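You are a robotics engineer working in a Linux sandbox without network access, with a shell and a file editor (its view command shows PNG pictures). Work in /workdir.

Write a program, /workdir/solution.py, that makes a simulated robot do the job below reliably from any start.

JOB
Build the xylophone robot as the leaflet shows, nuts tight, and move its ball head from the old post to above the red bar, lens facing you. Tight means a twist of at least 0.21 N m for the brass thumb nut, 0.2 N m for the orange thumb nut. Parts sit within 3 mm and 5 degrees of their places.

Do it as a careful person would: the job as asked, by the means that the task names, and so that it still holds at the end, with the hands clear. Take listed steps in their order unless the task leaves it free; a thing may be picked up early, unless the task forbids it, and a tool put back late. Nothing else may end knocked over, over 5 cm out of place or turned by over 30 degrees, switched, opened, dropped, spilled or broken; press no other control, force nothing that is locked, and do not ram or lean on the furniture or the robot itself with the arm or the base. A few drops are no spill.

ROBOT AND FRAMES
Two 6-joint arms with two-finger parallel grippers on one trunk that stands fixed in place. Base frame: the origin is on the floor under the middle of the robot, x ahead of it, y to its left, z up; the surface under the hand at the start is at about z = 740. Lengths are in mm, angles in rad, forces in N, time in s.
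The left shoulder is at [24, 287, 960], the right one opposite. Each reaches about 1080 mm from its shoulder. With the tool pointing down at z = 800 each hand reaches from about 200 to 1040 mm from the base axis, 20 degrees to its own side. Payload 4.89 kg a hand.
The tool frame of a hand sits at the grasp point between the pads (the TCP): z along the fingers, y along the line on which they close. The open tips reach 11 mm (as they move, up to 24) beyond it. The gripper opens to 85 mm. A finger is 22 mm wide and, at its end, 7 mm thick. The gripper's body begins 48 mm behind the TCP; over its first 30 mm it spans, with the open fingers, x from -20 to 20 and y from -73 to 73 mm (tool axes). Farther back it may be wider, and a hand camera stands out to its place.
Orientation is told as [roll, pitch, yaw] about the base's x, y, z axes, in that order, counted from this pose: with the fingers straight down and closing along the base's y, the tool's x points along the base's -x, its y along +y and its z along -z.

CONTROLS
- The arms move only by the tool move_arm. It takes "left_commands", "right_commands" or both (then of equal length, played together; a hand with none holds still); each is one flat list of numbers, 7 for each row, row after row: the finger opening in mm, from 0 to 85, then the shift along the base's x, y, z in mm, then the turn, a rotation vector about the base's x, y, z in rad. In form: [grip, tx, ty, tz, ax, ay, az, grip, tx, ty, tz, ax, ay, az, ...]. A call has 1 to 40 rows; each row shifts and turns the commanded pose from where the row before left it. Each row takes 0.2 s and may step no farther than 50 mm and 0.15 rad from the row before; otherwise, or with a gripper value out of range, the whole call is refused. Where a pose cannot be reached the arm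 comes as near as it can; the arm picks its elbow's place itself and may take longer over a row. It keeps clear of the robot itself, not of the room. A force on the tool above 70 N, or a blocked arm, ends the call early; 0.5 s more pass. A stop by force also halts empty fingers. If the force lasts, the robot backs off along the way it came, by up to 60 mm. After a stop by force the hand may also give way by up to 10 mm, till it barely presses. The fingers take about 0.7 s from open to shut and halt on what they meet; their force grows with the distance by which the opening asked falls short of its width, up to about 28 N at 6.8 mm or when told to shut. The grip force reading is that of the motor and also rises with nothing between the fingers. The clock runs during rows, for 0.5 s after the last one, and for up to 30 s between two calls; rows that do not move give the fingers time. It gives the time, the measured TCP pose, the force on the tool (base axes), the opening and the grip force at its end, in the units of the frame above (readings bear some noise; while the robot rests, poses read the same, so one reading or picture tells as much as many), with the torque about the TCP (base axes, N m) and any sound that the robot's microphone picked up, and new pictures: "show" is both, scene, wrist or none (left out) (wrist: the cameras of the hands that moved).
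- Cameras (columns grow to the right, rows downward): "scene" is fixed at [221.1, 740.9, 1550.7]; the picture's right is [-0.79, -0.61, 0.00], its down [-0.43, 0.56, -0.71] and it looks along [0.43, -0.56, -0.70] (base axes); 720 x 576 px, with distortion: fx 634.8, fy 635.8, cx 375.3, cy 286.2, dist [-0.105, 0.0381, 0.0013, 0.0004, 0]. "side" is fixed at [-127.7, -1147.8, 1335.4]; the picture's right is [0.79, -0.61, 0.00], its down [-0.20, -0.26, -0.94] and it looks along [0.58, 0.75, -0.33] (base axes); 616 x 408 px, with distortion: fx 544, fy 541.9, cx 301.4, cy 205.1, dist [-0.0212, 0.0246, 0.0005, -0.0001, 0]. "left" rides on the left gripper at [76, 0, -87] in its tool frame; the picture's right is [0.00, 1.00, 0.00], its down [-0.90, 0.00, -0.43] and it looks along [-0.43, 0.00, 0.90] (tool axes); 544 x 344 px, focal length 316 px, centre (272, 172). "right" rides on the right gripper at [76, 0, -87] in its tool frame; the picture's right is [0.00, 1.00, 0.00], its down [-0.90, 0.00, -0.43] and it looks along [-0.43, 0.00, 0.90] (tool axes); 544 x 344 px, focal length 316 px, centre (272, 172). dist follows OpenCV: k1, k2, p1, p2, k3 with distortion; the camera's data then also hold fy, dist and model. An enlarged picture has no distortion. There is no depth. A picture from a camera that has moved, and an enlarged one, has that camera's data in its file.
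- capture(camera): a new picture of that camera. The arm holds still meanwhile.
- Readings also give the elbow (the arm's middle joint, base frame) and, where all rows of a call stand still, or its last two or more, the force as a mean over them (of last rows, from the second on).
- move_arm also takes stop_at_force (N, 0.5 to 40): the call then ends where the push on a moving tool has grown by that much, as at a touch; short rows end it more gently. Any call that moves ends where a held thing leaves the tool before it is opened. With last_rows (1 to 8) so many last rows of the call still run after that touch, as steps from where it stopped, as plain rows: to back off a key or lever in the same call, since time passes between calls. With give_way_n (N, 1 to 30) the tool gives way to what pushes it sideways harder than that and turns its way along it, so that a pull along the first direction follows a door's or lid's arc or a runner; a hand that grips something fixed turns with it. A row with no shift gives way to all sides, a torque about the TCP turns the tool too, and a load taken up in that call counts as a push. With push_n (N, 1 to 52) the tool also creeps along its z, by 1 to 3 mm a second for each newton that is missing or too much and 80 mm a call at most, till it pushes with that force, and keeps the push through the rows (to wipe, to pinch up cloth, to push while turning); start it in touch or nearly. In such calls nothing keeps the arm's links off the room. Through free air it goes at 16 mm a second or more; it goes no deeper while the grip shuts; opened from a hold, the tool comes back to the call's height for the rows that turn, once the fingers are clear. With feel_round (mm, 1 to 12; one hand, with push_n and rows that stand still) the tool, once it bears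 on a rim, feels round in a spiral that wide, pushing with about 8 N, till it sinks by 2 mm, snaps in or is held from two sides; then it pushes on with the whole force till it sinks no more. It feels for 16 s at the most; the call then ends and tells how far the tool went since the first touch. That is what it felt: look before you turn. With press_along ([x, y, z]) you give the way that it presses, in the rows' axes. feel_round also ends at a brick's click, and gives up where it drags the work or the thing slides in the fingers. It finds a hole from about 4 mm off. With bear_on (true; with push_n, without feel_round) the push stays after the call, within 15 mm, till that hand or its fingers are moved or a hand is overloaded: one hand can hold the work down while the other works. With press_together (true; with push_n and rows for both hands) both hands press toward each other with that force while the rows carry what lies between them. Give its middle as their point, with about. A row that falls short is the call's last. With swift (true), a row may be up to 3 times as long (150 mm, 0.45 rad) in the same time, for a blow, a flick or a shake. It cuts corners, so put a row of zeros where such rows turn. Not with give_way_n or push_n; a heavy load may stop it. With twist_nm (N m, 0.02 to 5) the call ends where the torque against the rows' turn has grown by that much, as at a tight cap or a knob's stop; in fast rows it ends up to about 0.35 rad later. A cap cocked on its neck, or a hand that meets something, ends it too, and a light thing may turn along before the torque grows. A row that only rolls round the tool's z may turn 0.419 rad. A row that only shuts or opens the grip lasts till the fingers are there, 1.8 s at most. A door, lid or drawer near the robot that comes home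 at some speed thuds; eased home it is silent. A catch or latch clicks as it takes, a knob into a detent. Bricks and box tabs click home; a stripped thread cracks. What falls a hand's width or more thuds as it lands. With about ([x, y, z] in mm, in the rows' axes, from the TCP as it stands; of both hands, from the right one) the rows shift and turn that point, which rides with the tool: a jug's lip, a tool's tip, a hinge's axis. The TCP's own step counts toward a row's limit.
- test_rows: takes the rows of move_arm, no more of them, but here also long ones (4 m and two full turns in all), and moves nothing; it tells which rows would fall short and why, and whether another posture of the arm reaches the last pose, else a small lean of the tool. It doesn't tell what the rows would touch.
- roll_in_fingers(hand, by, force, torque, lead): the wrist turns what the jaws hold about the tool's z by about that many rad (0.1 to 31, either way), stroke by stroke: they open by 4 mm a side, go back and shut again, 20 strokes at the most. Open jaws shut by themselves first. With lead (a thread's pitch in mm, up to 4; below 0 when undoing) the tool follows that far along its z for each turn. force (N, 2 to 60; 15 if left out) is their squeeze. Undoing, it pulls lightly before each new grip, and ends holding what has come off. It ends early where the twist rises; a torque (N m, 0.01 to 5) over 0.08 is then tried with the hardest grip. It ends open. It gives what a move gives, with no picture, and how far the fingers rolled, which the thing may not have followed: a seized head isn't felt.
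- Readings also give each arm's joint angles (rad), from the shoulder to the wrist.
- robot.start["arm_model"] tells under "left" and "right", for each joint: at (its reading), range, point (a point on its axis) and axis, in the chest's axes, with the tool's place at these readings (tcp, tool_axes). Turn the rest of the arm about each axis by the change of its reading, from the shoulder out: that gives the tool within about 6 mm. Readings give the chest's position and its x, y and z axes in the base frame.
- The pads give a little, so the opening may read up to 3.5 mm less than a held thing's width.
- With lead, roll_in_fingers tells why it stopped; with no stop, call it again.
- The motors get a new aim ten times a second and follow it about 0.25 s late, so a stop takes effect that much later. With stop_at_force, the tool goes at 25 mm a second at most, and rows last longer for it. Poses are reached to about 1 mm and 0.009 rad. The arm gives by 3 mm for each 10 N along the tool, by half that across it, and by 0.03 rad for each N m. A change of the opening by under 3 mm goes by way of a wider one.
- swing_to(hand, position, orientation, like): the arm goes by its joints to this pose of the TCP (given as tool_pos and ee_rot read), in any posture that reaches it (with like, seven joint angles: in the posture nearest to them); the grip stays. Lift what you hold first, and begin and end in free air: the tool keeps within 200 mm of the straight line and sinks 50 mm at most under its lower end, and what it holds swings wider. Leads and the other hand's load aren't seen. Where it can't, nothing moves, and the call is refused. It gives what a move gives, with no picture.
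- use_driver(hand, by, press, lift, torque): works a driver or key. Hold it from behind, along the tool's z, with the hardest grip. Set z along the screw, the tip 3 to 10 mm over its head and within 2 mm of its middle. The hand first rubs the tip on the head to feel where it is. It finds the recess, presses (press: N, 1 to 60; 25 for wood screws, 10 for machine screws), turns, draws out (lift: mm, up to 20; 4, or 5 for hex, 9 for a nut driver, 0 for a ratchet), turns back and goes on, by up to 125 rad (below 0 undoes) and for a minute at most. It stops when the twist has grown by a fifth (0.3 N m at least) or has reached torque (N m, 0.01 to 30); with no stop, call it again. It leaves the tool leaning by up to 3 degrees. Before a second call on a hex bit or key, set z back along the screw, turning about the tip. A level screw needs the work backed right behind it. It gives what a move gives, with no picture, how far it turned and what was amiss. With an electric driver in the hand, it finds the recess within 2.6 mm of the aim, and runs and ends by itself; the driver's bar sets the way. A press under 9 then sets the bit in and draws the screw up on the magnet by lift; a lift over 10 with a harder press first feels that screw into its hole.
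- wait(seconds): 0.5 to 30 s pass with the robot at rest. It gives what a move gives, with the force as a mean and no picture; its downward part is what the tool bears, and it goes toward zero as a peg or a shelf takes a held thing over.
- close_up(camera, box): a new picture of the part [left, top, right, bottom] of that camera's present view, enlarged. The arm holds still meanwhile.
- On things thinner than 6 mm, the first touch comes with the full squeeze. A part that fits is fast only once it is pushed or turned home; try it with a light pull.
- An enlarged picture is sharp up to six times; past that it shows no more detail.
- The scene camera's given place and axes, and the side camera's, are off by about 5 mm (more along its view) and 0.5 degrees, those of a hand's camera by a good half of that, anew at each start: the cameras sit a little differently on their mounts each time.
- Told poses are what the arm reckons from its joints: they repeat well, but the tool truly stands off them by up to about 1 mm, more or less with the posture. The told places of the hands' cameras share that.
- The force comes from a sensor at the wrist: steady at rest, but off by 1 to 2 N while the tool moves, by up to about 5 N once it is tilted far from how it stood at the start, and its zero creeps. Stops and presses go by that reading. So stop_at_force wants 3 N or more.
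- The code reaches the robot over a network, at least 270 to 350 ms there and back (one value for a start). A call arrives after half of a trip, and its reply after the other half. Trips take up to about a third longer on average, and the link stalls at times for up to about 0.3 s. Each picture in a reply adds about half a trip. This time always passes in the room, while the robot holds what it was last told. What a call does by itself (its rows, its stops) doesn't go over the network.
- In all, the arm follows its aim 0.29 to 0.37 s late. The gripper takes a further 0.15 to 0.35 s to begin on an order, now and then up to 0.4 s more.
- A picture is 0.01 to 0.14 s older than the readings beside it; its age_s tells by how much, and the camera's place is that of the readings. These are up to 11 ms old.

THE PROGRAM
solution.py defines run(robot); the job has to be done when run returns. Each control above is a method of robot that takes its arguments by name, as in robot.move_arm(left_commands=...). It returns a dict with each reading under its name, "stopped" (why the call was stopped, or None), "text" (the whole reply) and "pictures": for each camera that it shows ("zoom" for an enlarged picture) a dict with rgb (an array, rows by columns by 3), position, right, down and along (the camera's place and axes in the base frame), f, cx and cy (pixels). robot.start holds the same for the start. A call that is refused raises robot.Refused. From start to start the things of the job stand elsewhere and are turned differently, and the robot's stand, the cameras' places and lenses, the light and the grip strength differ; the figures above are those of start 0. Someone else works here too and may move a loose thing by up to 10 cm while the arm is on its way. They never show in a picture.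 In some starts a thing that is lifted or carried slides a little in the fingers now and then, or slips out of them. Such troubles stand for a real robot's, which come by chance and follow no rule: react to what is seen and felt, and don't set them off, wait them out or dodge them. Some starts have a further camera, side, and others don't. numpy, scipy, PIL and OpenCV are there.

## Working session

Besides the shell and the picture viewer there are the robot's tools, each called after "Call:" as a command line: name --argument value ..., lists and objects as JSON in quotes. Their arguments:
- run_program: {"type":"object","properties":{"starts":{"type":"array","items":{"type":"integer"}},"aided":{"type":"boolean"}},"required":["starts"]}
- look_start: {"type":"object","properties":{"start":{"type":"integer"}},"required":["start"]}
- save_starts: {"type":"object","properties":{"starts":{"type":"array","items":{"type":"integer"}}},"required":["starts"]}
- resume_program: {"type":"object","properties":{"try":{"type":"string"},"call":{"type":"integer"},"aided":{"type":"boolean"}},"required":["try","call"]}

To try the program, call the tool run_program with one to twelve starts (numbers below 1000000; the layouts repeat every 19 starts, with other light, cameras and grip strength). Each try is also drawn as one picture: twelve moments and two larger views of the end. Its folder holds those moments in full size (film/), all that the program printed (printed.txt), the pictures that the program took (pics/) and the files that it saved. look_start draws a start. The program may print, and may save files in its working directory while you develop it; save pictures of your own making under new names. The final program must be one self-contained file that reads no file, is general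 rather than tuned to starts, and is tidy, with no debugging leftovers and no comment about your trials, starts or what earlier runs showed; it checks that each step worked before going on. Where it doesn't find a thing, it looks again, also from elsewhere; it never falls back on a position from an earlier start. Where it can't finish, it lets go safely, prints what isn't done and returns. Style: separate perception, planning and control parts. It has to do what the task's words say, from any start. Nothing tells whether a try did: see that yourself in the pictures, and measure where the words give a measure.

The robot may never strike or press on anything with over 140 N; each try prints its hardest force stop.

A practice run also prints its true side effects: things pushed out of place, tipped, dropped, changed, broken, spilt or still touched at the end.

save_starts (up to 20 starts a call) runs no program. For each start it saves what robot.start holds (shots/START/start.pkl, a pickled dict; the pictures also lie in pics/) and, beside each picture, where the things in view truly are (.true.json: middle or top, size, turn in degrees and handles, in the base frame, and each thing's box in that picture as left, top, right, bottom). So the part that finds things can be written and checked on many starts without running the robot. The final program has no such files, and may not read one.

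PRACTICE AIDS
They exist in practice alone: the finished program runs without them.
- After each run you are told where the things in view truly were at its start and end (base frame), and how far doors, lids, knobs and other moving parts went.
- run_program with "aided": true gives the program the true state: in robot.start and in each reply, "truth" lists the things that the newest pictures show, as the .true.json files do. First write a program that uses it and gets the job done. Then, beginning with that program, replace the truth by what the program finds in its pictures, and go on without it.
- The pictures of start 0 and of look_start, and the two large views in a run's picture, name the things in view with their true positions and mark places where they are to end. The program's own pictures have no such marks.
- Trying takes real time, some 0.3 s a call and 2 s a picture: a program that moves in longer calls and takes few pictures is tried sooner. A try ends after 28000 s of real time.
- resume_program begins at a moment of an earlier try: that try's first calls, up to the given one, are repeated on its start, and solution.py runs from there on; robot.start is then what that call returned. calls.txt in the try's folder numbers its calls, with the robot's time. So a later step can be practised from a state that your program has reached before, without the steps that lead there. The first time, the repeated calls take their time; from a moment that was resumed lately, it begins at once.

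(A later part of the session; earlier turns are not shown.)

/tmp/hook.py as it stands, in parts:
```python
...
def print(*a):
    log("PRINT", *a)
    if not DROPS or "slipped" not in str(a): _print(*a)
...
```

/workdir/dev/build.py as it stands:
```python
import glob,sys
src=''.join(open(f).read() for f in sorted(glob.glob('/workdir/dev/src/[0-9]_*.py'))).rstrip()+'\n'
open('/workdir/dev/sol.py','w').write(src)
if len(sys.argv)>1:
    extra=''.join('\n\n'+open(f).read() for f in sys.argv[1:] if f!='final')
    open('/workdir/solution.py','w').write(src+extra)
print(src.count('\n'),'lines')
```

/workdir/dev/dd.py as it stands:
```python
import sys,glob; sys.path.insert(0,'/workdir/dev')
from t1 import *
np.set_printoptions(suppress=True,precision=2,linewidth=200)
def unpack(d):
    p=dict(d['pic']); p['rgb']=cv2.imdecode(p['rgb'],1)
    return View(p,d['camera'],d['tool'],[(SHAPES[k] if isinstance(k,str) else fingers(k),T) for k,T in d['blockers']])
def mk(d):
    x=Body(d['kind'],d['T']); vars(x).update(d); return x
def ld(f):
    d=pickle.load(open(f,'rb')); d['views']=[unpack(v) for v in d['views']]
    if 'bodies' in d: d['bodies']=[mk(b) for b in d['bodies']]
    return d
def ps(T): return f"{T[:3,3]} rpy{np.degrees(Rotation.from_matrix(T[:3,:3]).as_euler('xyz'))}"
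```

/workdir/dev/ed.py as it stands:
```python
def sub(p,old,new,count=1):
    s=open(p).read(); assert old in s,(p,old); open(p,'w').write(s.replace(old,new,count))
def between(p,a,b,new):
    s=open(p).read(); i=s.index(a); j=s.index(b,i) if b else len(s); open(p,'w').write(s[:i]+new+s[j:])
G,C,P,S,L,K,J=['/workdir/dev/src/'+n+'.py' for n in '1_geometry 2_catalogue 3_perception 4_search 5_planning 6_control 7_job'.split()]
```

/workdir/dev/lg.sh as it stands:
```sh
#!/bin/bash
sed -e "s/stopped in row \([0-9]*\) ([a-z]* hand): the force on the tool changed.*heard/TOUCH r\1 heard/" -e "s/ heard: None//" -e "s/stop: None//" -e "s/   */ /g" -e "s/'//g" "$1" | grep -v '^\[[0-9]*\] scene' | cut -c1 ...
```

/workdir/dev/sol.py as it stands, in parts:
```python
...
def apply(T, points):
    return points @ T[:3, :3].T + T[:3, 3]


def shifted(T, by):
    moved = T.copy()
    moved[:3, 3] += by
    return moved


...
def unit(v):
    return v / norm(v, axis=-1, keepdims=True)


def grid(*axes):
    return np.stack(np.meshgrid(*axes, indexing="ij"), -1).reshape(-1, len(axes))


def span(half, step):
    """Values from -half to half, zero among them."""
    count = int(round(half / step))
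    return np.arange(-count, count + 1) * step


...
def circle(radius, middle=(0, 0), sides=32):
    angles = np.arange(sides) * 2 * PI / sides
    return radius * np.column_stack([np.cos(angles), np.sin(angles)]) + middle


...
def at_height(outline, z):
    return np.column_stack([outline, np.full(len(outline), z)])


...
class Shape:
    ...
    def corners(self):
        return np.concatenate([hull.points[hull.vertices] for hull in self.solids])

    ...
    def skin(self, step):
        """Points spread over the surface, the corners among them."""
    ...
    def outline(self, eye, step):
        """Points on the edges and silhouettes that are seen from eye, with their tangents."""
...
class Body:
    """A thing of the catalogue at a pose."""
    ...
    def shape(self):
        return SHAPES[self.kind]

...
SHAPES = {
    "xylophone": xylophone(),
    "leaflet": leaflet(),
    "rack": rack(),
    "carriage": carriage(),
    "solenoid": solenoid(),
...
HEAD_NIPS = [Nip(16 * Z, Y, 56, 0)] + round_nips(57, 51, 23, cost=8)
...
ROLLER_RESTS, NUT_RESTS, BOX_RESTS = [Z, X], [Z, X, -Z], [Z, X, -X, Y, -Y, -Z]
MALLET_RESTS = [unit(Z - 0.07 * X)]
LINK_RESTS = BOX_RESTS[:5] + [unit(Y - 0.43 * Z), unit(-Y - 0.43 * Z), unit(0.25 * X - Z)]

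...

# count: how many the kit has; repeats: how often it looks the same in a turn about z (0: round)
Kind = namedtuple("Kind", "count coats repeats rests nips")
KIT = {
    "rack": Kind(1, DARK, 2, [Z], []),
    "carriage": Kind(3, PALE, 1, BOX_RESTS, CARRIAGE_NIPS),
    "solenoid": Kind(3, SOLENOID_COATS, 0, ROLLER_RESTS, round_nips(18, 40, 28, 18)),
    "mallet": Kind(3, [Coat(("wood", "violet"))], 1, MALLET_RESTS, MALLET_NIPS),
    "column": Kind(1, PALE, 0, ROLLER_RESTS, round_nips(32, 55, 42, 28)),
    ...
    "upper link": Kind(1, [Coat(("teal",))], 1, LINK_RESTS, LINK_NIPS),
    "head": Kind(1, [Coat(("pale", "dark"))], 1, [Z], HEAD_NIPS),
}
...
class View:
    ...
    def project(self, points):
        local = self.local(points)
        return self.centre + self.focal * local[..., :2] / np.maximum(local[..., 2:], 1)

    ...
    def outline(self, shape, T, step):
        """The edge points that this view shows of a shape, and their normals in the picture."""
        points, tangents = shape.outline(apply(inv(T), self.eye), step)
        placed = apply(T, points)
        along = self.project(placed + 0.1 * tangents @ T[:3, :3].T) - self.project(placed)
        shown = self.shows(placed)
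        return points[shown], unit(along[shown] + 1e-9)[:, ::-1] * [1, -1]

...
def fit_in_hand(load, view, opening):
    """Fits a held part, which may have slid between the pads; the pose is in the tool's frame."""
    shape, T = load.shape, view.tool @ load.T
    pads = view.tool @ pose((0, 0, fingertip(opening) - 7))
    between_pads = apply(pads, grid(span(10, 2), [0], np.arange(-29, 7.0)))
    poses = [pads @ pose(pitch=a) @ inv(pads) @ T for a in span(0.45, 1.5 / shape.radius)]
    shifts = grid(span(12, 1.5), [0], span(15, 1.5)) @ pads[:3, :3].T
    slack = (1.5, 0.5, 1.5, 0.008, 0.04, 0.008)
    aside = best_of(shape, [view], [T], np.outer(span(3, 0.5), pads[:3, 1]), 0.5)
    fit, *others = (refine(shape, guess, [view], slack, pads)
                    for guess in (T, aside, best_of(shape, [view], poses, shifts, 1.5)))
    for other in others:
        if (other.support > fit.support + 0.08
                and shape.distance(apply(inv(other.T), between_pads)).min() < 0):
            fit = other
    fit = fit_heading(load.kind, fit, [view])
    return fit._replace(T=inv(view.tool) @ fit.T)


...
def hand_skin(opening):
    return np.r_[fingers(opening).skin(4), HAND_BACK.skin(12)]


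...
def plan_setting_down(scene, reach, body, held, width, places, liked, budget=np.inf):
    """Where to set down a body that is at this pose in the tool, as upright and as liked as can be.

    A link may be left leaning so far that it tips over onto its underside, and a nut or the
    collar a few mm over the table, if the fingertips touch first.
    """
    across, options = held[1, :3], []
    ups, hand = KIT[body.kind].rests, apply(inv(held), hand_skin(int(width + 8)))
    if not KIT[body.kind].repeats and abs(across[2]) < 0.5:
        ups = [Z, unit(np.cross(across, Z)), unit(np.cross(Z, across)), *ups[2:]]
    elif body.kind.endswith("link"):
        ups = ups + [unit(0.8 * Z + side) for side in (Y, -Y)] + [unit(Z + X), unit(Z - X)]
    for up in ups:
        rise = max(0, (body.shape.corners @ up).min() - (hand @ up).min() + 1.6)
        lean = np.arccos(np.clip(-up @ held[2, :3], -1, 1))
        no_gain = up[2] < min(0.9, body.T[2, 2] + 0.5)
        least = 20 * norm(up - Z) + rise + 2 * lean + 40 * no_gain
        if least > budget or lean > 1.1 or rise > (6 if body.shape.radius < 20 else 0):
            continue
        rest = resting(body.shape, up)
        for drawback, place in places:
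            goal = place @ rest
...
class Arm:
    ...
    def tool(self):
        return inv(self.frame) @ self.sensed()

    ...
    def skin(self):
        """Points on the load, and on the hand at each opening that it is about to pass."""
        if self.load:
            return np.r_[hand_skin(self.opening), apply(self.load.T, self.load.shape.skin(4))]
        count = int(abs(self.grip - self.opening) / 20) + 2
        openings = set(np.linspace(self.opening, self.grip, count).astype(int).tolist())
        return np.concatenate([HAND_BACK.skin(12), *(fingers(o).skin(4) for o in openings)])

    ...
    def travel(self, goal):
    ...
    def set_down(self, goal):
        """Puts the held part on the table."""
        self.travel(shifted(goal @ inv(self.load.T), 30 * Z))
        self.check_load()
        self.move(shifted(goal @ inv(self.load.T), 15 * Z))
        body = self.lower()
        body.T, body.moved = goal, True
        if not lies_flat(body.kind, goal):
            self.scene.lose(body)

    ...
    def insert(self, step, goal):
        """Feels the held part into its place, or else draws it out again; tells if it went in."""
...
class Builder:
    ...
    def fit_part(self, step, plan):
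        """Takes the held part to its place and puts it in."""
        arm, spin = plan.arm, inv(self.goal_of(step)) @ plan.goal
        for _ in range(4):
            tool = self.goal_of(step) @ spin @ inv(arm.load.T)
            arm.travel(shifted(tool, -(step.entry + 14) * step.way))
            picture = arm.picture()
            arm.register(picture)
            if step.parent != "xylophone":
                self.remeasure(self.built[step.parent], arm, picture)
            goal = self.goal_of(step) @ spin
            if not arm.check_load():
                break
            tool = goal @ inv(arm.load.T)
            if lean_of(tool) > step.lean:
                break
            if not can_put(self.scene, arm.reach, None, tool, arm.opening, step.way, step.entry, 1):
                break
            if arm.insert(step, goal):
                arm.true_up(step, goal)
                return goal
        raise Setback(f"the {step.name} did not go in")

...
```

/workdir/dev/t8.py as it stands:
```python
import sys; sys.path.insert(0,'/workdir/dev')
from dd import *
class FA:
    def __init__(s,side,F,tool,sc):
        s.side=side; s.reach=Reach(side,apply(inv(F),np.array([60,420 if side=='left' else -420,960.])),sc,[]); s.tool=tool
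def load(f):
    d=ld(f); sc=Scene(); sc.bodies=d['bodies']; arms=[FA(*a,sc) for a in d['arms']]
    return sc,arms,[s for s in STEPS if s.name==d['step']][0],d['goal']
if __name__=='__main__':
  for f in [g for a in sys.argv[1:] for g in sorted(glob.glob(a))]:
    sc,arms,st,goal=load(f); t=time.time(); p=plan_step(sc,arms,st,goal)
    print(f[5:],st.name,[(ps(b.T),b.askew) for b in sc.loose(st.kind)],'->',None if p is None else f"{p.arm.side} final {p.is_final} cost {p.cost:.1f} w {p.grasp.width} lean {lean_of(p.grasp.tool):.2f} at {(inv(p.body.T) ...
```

```bash
cd /workdir; awk '/STEP head/,0' runs/052_start1053/log.txt > /tmp/l.txt; dev/lg.sh /tmp/l.txt 220 | head -50; ls runs/052_start1053/*.pkl | tail -22 | xargs -n1 basename | tr '\n' ' '; tail -45 runs/052_start1053/calls.txt | tr '\n' ';'; grep -E 'fit_in_place (solenoid|collar)' runs/052_start1045/log.txt runs/052_start1047/log.txt | cut -c1-140
```

```text
[340] STEP head cpu 83 t 1110.4
[342] take right head [ 4.78 -106.73 66. ] rpy[ 0. 0. 90.25] sure 0.84 cost 2.6 w 56 open 70 lean 0.00
[344] move_arm right {stop_at_force: 5} t 1123.2 pos [789.6, -273.7, 834.2] F [-0.5, 0.3, 0.8] w 69.9 
[346] held [-0.04 0. 28.87] rpy[180. -0.23 0.15] w 52.8
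[347] PRINT the arm fell short of where it was to go
[347] set_down [-288.75 -0. 0. ] rpy[ 0. 0. 180.]
[348] !! set_down the arm fell short of where it was to go
[348] PRINT the arm fell short of where it was to go
[348] set_down [-289.12 30.88 0. ] rpy[ 0. 0. -135.]
[350] fit_in_hand head sup 0.48 seen 404 d [ 1.1 -3.27 -2.26] [-0. -1.19 0.02]
[352] move_arm right {stop_at_force: 3} t 1142.9 pos [495.2, -136.6, 785.0] F [-1.0, 0.0, 0.1] w 47.6 stop: TOUCH r2
[357] review -head[-290. 30. 25.]
[357] PRINT the head is not as it was seen
[357] search (head, 0.0) [-283.67 35.94 24.99]
[364] spot head 1 117480 cpu 13 0.53 [-270. 45. 25.] up [0. 0. 1.] | 0.50 [70. 47. 25.] up [0. 0. 1.]
[370] spot head 314 245 cpu 233 0.71 [-273. 48. 25.] up [-0.5 -0. -0.9]
[370] plan None cpu 97
[370] PRINT no head is seen that the hands can take
[370] plan None cpu 76
[370] PRINT no head is seen that the hands can take
[370] plan None cpu 80
[370] PRINT no head is seen that the hands can take
[370] plan None cpu 77
[370] PRINT no head is seen that the hands can take
[370] plan None cpu 68
[370] PRINT no head is seen that the hands can take
[370] plan None cpu 82
[370] PRINT no head is seen that the hands can take
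[370] plan None cpu 94
[370] PRINT no head is seen that the hands can take
[370] plan None cpu 108
[370] PRINT no head is seen that the hands can take
[370] plan None cpu 102
[370] PRINT no head is seen that the hands can take
[370] !! do giving up on the head
[370] !! do giving up on the head
[370] PRINT giving up on the head
[371] PRINT not done: head
[371] END cpu 1122
d_0247_hand.pkl d_0252_hand.pkl d_0268_place.pkl d_0270_review.pkl d_0277_hand.pkl d_0283_hand.pkl d_0287_place.pkl d_0289_review.pkl d_0296_hand.pkl d_0301_hand.pkl d_0317_place.pkl d_0319_review.pkl d_0326_hand.pkl d_0331_hand.pkl d_0336_place.pkl d_0340_place.pkl d_0342_review.pkl d_0350_hand.pkl d_0357_review.pkl d_0364_spot.pkl d_0370_plan.pkl d_0370_spot.pkl 327 1093.1 s move_arm;328 1095.9 s move_arm;329 1098.5 s move_arm;330 1099.8 s move_arm;331 1100.1 s close_up;332 1101.7 s move_arm;333 1104.1 s move_arm;334 1106.3 s move_arm;335 1106.7 s capture;336 1107.3 s close_up;337 1110.4 s move_arm;338 1110.8 s capture;339 1111.3 s capture;340 1111.9 s close_up;341 1116.0 s move_arm;342 1116.4 s capture;343 1119.9 s move_arm;344 1123.2 s move_arm;345 1125.5 s move_arm;346 1127.6 s move_arm;347 1133.1 s move_arm;348 1136.9 s move_arm;349 1139.5 s move_arm;350 1139.8 s close_up;351 1141.5 s move_arm;352 1142.9 s move_arm;353 1144.9 s move_arm;354 1147.1 s move_arm;355 1151.7 s move_arm;356 1157.0 s move_arm;357 1157.3 s capture;358 1164.4 s move_arm;359 1168.7 s move_arm;360 1169.1 s capture;361 1172.8 s move_arm;362 1173.1 s capture;363 1176.8 s move_arm;364 1177.1 s capture;365 1195.8 s move_arm;366 1196.1 s capture;367 1199.8 s move_arm;368 1200.2 s capture;369 1203.8 s move_arm;370 1204.1 s capture;371 1238.0 s move_arm;runs/052_start1045/log.txt:[122]    fit_in_place solenoid sup 0.88 seen 197 d [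 0.64  0.54 -0.66] rpy[ 0.  0. -0.]
runs/052_start1045/log.txt:[138]    fit_in_place solenoid sup 0.88 seen 195 d [-0.28 -0.03 -0.72] rpy[ 0.  0. -0.]
runs/052_start1045/log.txt:[154]    fit_in_place solenoid sup 0.89 seen 196 d [-0.15  0.38 -0.42] rpy[ 0.  0. -0.]
runs/052_start1045/log.txt:[345]    fit_in_place collar sup 0.95 seen 178 d [-0.96  0.07  1.62] rpy[ 0.  0. -0.]
runs/052_start1045/log.txt:[349]    fit_in_place collar sup 0.97 seen 345 d [-0.56 -0.21  0.79] rpy[ 0.  0. -0.]
runs/052_start1047/log.txt:[132]    fit_in_place solenoid sup 0.90 seen 198 d [-0.42 -0.13  0.38] rpy[ 0.  0. -0.]
runs/052_start1047/log.txt:[148]    fit_in_place solenoid sup 0.93 seen 201 d [-0.44 -0.69  1.05] rpy[0. 0. 0.]
runs/052_start1047/log.txt:[184]    fit_in_place solenoid sup 0.91 seen 201 d [-0.34 -0.07  0.98] rpy[ 0.  0. -0.]
runs/052_start1047/log.txt:[391]    fit_in_place collar sup 0.96 seen 177 d [-0.34 -0.91  1.56] rpy[0. 0. 0.]
runs/052_start1047/log.txt:[395]    fit_in_place collar sup 0.96 seen 345 d [ 0.11 -0.87  0.52] rpy[0. 0. 0.]
```

View /workdir/runs/052_start1053/film.png

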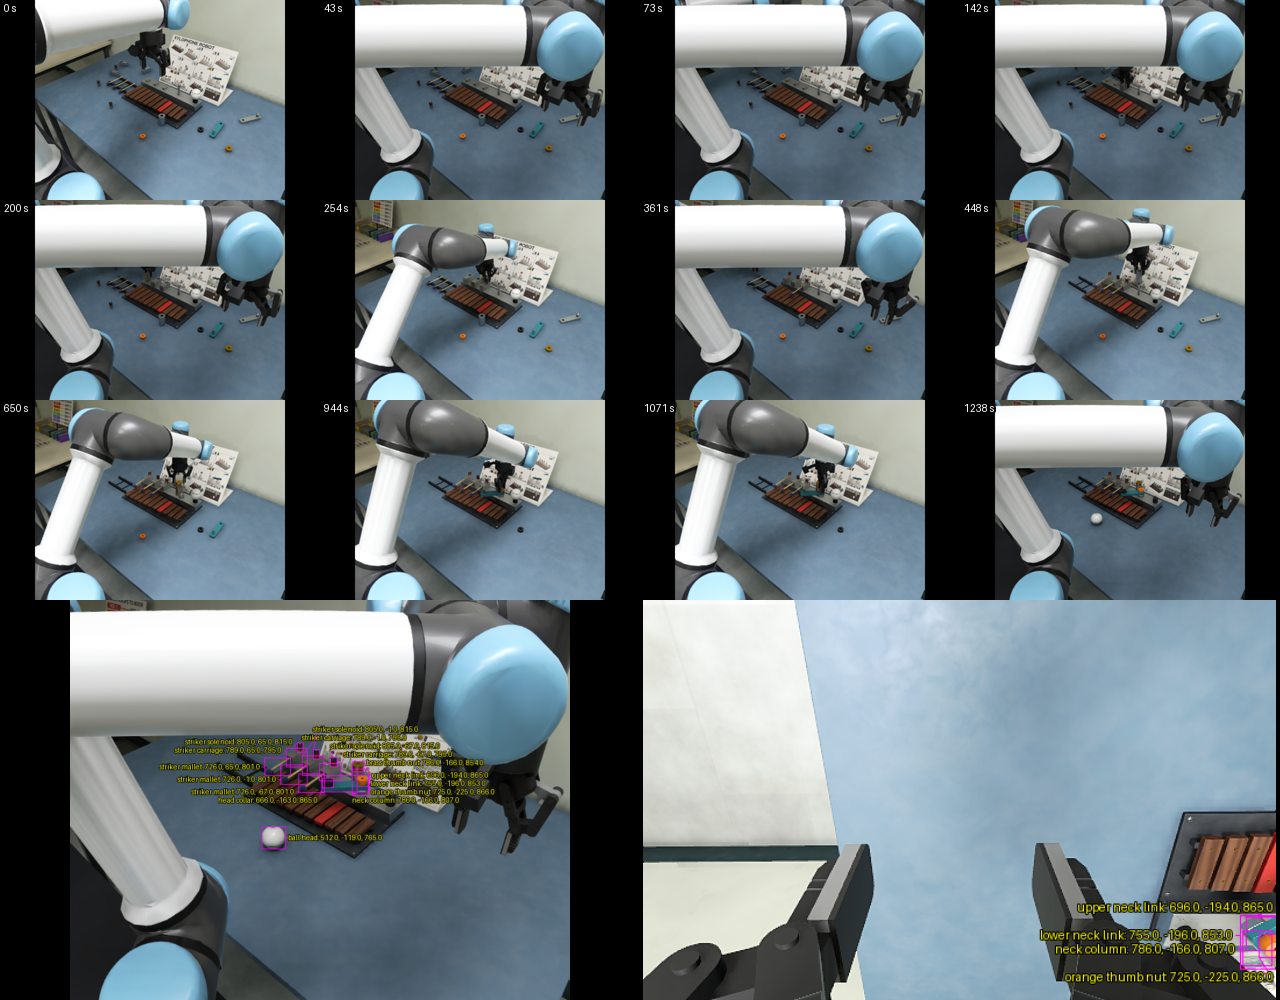

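```bash
cd /workdir; cat > /tmp/v2.py <<'EOF'
import sys; sys.path.insert(0,'/workdir/dev')
from dd import *
def draw(v,shape,T,col,img,s):
    p,_=v.outline(shape,T,1.5)
    for q in v.project(apply(T,p)): cv2.circle(img,tuple(np.round((q+.5)*s-.5).astype(int).tolist()),1,col,-1)
r='runs/052_start1053/'
d=ld(r+'d_0350_hand.pkl'); v=d['views'][0]; b=Body(d['kind'],d['T']); a=v.rgb.copy(); draw(v,b.shape,v.tool@b.T,(0,255,0),a,1); print(ps(v.tool), d['opening'])
d=ld(r+'d_0342_review.pkl'); v=d['views'][0]; c=v.rgb.copy(); h=[x for x in d['bodies'] if x.kind=='head'][0]; draw(v,h.shape,h.T,(0,255,0),c,1); print(ps(v.tool))
d=ld(r+'d_0357_review.pkl'); e=d['views'][0].rgb
d=ld(r+'d_0370_spot.pkl'); f=d['views'][1].rgb
R=lambda x: cv2.resize(x,(544,344))
cv2.imwrite('/tmp/a.png',np.vstack([np.hstack([R(c),R(a)]),np.hstack([R(e),R(f)])])[:,:,::-1])
EOF
python3 /tmp/v2.py; grep -h -A3 'take .* head' runs/05[12]*/log.txt | grep held | sed 's/.* w //' | tr '\n' ' '; grep frame runs/052_start1053/log.txt; grep -E 'held' runs/052_start1053/log.txt | sed 's/.* w //' | tr '\n' ' '
```

```text
[-289.23   31.     60.  ] rpy[ 179.75   -0.5  -134.78] 48
[   3.45 -106.01  160.46] rpy[179.9   -0.16  89.11]
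55.7 55.5 55.4 55.5 55.4 55.7 55.7 55.7 55.5 55.5 55.7 55.7 55.5 55.6 55.7 55.6 52.8 55.7 55.5 55.7 [46] left frame [ 785.71 -166.31  738.93] rpy[ 0.    0.   -0.06] mount [ 1.25 -0.41  2.11] rpy[ 0.18 -0.02 -0.02]
[46] right frame [ 785.08 -166.69  739.51] rpy[0.  0.  0.1] mount [1.41 0.41 3.21] rpy[-0.07  0.24  0.16]
28.1 28.1 28.1 17.9 17.7 17.7 5.7 5.7 5.7 31.2 28.1 29.9 28.1 23.9 28.1 52.8 
```

View /tmp/a.png

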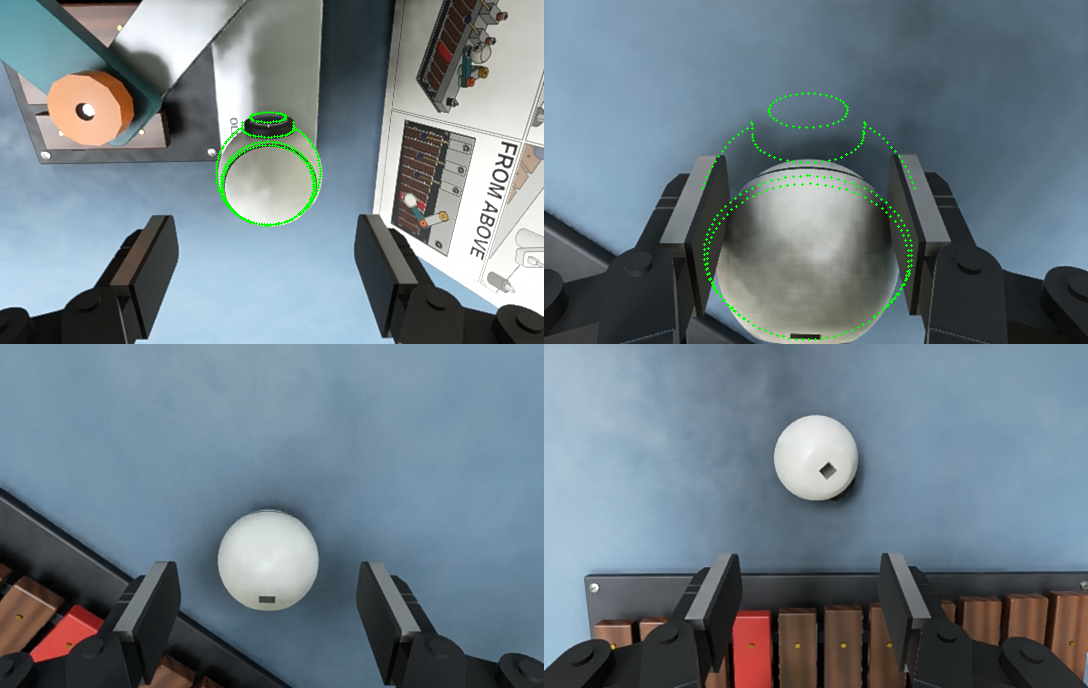

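```bash
cd /workdir; cat > solution.py <<'EOF'
def run(robot):
    s = robot.start
    print({k: s[k] for k in s if k.startswith("right_") or k in ("stopped", "heard")})
    print([l for l in s["text"].split("\n") if not l.startswith(("left_", "right_", "chest"))])
    robot.capture(camera="right")
    robot.capture(camera="scene")
EOF
```

```text
(no output)
```

Call:
resume_program --try "052_start1053" --call 346

```text
start 1053: the program ran to its end; ended at 1129 s after 2 calls; force stops 0; side effects: player head is still touched; picture: runs/053_start1053/film.png
truly, at the start (base frame, mm): neck column middle [582.0, -221.0, 767.0], turned 166.0 degrees; lower neck link middle [886.0, -543.0, 758.0], turned -33.0 degrees; upper neck link middle [715.0, -449.0, 758.0], turned -176.0 degrees; head collar middle [665.0, -390.0, 746.0], turned -76.0 degrees; ball head middle [790.0, -271.0, 832.0], turned 180.0 degrees; striker carriage middle [742.0, 341.0, 755.0], turned 4.0 degrees; striker solenoid middle [505.0, 72.0, 760.0], turned -49.0 degrees; striker mallet middle [677.0, 135.0, 757.0], turned -93.0 degrees; striker carriage middle [872.0, 391.0, 755.0], turned 17.0 degrees; striker solenoid middle [797.0, 386.0, 760.0], turned -23.0 degrees; striker mallet middle [680.0, 197.0, 757.0], turned -93.0 degrees; striker carriage middle [902.0, 196.0, 755.0], turned 81.0 degrees; striker solenoid middle [594.0, 308.0, 760.0], turned -64.0 degrees; striker mallet middle [683.0, 259.0, 757.0], turned -93.0 degrees; brass thumb nut middle [640.0, -548.0, 747.0], turned -93.0 degrees; orange thumb nut middle [457.0, -214.0, 747.0], turned 114.0 degrees
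truly, at the end (base frame, mm): neck column middle [786.0, -166.0, 807.0], turned 166.0 degrees; lower neck link middle [755.0, -196.0, 853.0], turned -136.0 degrees; upper neck link middle [696.0, -194.0, 865.0], turned 133.0 degrees; head collar middle [667.0, -163.0, 865.0], turned -30.0 degrees; ball head middle [789.0, -270.0, 852.0], turned -178.0 degrees; striker carriage middle [789.0, -67.0, 795.0], turned -90.0 degrees; striker solenoid middle [805.0, -67.0, 815.0], turned -32.0 degrees; striker mallet middle [726.0, -67.0, 801.0], turned -90.0 degrees; striker carriage middle [789.0, -1.0, 795.0], turned -90.0 degrees; striker solenoid middle [805.0, 65.0, 815.0], turned -23.0 degrees; striker mallet middle [726.0, 65.0, 801.0], turned -90.0 degrees; striker carriage middle [789.0, 65.0, 795.0], turned -90.0 degrees; striker solenoid middle [805.0, -1.0, 815.0], turned -79.0 degrees; striker mallet middle [726.0, -1.0, 801.0], turned -90.0 degrees; brass thumb nut middle [786.0, -166.0, 854.0], turned -163.0 degrees; orange thumb nut middle [725.0, -225.0, 866.0], turned 129.0 degrees
{'stopped': None, 'right_tool_pos': [789.7, -273.7, 879.5], 'right_ee_rot': [0.002, 0.003, -1.562], 'right_contact_force': [-0.6, 0.1, 0.9], 'right_ft_torque': [0.04, -0.29, 0.02], 'right_gripper_width': 52.8, 'right_grip_force': 2.0, 'right_joint angles': [0.016, 0.703, 0.0, 1.295, 2.0, 1.567, 1.578], 'right_elbow': [335.0, -409.1, 1284.0]}
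['time: 1127.6', "right joints allow a turn about the tool's z of: [1.396, -4.538]"]
```

Call:
resume_program --try "052_start1053" --call 347

```text
start 1053: the program ran to its end; ended at 1134 s after 2 calls; force stops 0; side effects: player head is still touched; picture: runs/054_start1053/film.png
truly, at the start (base frame, mm): neck column middle [582.0, -221.0, 767.0], turned 166.0 degrees; lower neck link middle [886.0, -543.0, 758.0], turned -33.0 degrees; upper neck link middle [715.0, -449.0, 758.0], turned -176.0 degrees; head collar middle [665.0, -390.0, 746.0], turned -76.0 degrees; ball head middle [790.0, -271.0, 832.0], turned 180.0 degrees; striker carriage middle [742.0, 341.0, 755.0], turned 4.0 degrees; striker solenoid middle [505.0, 72.0, 760.0], turned -49.0 degrees; striker mallet middle [677.0, 135.0, 757.0], turned -93.0 degrees; striker carriage middle [872.0, 391.0, 755.0], turned 17.0 degrees; striker solenoid middle [797.0, 386.0, 760.0], turned -23.0 degrees; striker mallet middle [680.0, 197.0, 757.0], turned -93.0 degrees; striker carriage middle [902.0, 196.0, 755.0], turned 81.0 degrees; striker solenoid middle [594.0, 308.0, 760.0], turned -64.0 degrees; striker mallet middle [683.0, 259.0, 757.0], turned -93.0 degrees; brass thumb nut middle [640.0, -548.0, 747.0], turned -93.0 degrees; orange thumb nut middle [457.0, -214.0, 747.0], turned 114.0 degrees
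truly, at the end (base frame, mm): neck column middle [786.0, -166.0, 807.0], turned 166.0 degrees; lower neck link middle [755.0, -196.0, 853.0], turned -136.0 degrees; upper neck link middle [696.0, -194.0, 865.0], turned 133.0 degrees; head collar middle [666.0, -163.0, 865.0], turned -25.0 degrees; ball head middle [684.0, -165.0, 904.0], turned -92.0 degrees; striker carriage middle [789.0, -67.0, 795.0], turned -90.0 degrees; striker solenoid middle [805.0, -67.0, 815.0], turned -32.0 degrees; striker mallet middle [726.0, -67.0, 801.0], turned -90.0 degrees; striker carriage middle [789.0, -1.0, 795.0], turned -90.0 degrees; striker solenoid middle [805.0, 65.0, 815.0], turned -23.0 degrees; striker mallet middle [726.0, 65.0, 801.0], turned -90.0 degrees; striker carriage middle [789.0, 65.0, 795.0], turned -90.0 degrees; striker solenoid middle [805.0, -1.0, 815.0], turned -79.0 degrees; striker mallet middle [726.0, -1.0, 801.0], turned -90.0 degrees; brass thumb nut middle [786.0, -166.0, 854.0], turned -164.0 degrees; orange thumb nut middle [725.0, -225.0, 866.0], turned 129.0 degrees
{'stopped': None, 'right_tool_pos': [669.5, -165.5, 933.6], 'right_ee_rot': [-0.009, -0.007, 0.009], 'right_contact_force': [5.4, -5.5, 15.2], 'right_ft_torque': [-0.27, -0.32, 0.03], 'right_gripper_width': 49.1, 'right_grip_force': 20.1, 'right_joint angles': [0.195, 0.466, 0.0, 1.539, 2.009, 1.581, 0.185], 'right_elbow': [246.0, -376.1, 1340.0]}
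['time: 1133.1', "right joints allow a turn about the tool's z of: [2.793, -3.142]"]
```

```bash
cd /workdir; cat > /tmp/e4.py <<'EOF'
import sys; sys.path.insert(0,'/workdir/dev')
from ed import *
sub(C,'''# count: how many the kit has; repeats: how often it looks the same in a turn about z (0: round)
Kind = namedtuple("Kind", "count coats repeats rests nips")
''','''# count: how many the kit has; repeats: how often it looks the same in a turn about z (0: round);
# slide: how much farther than other parts it can slide down between the pads and still be held
Kind = namedtuple("Kind", "count coats repeats rests nips slide", defaults=[0])
''')
sub(C,'''1, [Z], HEAD_NIPS),''','''1, HEAD_RESTS, HEAD_NIPS, 24),''')
sub(C,'''MALLET_RESTS = [unit(Z - 0.07 * X)]
''','''MALLET_RESTS, HEAD_RESTS = [unit(Z - 0.07 * X)], [Z, -X, unit(-Z - 0.68 * X)]
''')
sub(S,'''    shifts = grid(span(12, 1.5), [0], span(15, 1.5)) @ pads[:3, :3].T
''','''    slides = np.arange(-15, 16 + KIT[load.kind].slide, 1.5)
    shifts = grid(span(12, 1.5), [0], slides) @ pads[:3, :3].T
''')
sub(K,'''        """Points on the load, and on the hand at each opening that it is about to pass."""
        if self.load:
            return np.r_[hand_skin(self.opening), apply(self.load.T, self.load.shape.skin(4))]
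''','''        """Points on the load wherever it may slide, or on the hand as it opens or shuts."""
        if self.load:
            held = apply(self.load.T, self.load.shape.skin(4))
            return np.r_[hand_skin(self.opening), held, held + KIT[self.load.kind].slide * Z]
''')
sub(K,'''        self.travel(shifted(goal @ inv(self.load.T), 30 * Z))
''','''        self.travel(shifted(goal @ inv(self.load.T), (30 + KIT[self.load.kind].slide) * Z))
''')
sub(J,'''            arm.travel(shifted(tool, -(step.entry + 14) * step.way))
''','''            arm.travel(shifted(tool, -(step.entry + 14 + KIT[step.kind].slide) * step.way))
''')
sub(L,'''    A link may be left leaning so far that it tips over onto its underside, and a nut or the
    collar a few mm over the table, if the fingertips touch first.
''','''    A link or the head may be left leaning so that it tips over onto its underside, and a nut or
    the collar a few mm over the table, if the fingertips touch first.
''')
sub(L,'''    for up in ups:
        rise = max(0''','''    elif body.kind == "head":
        ups = ups + [unit(Z + 0.35 * side) for side in at_height(circle(1, sides=8), 0)]
    for up in ups:
        rise = max(0''')
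EOF
python3 /tmp/e4.py; python3 dev/build.py; python3 - <<'EOF'
import sys; sys.path.insert(0,'/workdir/dev')
from dd import *
s=SHAPES['head']
for up in HEAD_RESTS: print(up, (s.corners@up).min()-(np.array([0,0,23])@up), s.corners[np.argsort(s.corners@up)[:3]])
EOF
time python3 dev/t8.py runs/052_start1053/d_0370_plan.pkl
```

```text
2099 lines
[0. 0. 1.] -23.0 [[15.97  0.    0.  ]
 [13.83  7.98  0.  ]
 [ 7.98 13.83  0.  ]]
[-1. -0. -0.] -30.5 [[30.5   4.97 35.01]
 [30.5   9.19 32.19]
 [30.5  12.01 27.97]]
[-0.56 -0.   -0.83] -27.90050017982588 [[30.5   0.   36.  ]
 [18.13  0.   44.34]
 [30.5   4.97 35.01]]
052_start1053/d_0370_plan.pkl head [('[-264.89   54.45   47.6 ] rpy[-179.56   27.35   42.98]', True)] -> right final False cost 39.3 w 56 lean 0.01 at [-5.9   0.    4.59] goal [-272.33   42.33   30.5 ] rpy[-135.   90.    0.] 5s<sys>:0: UserWarning: Gimbal lock detected. Setting third angle to zero since it is not possible to uniquely determine all angles.

real	0m5.348s
user	0m5.488s
sys	0m0.188s
```

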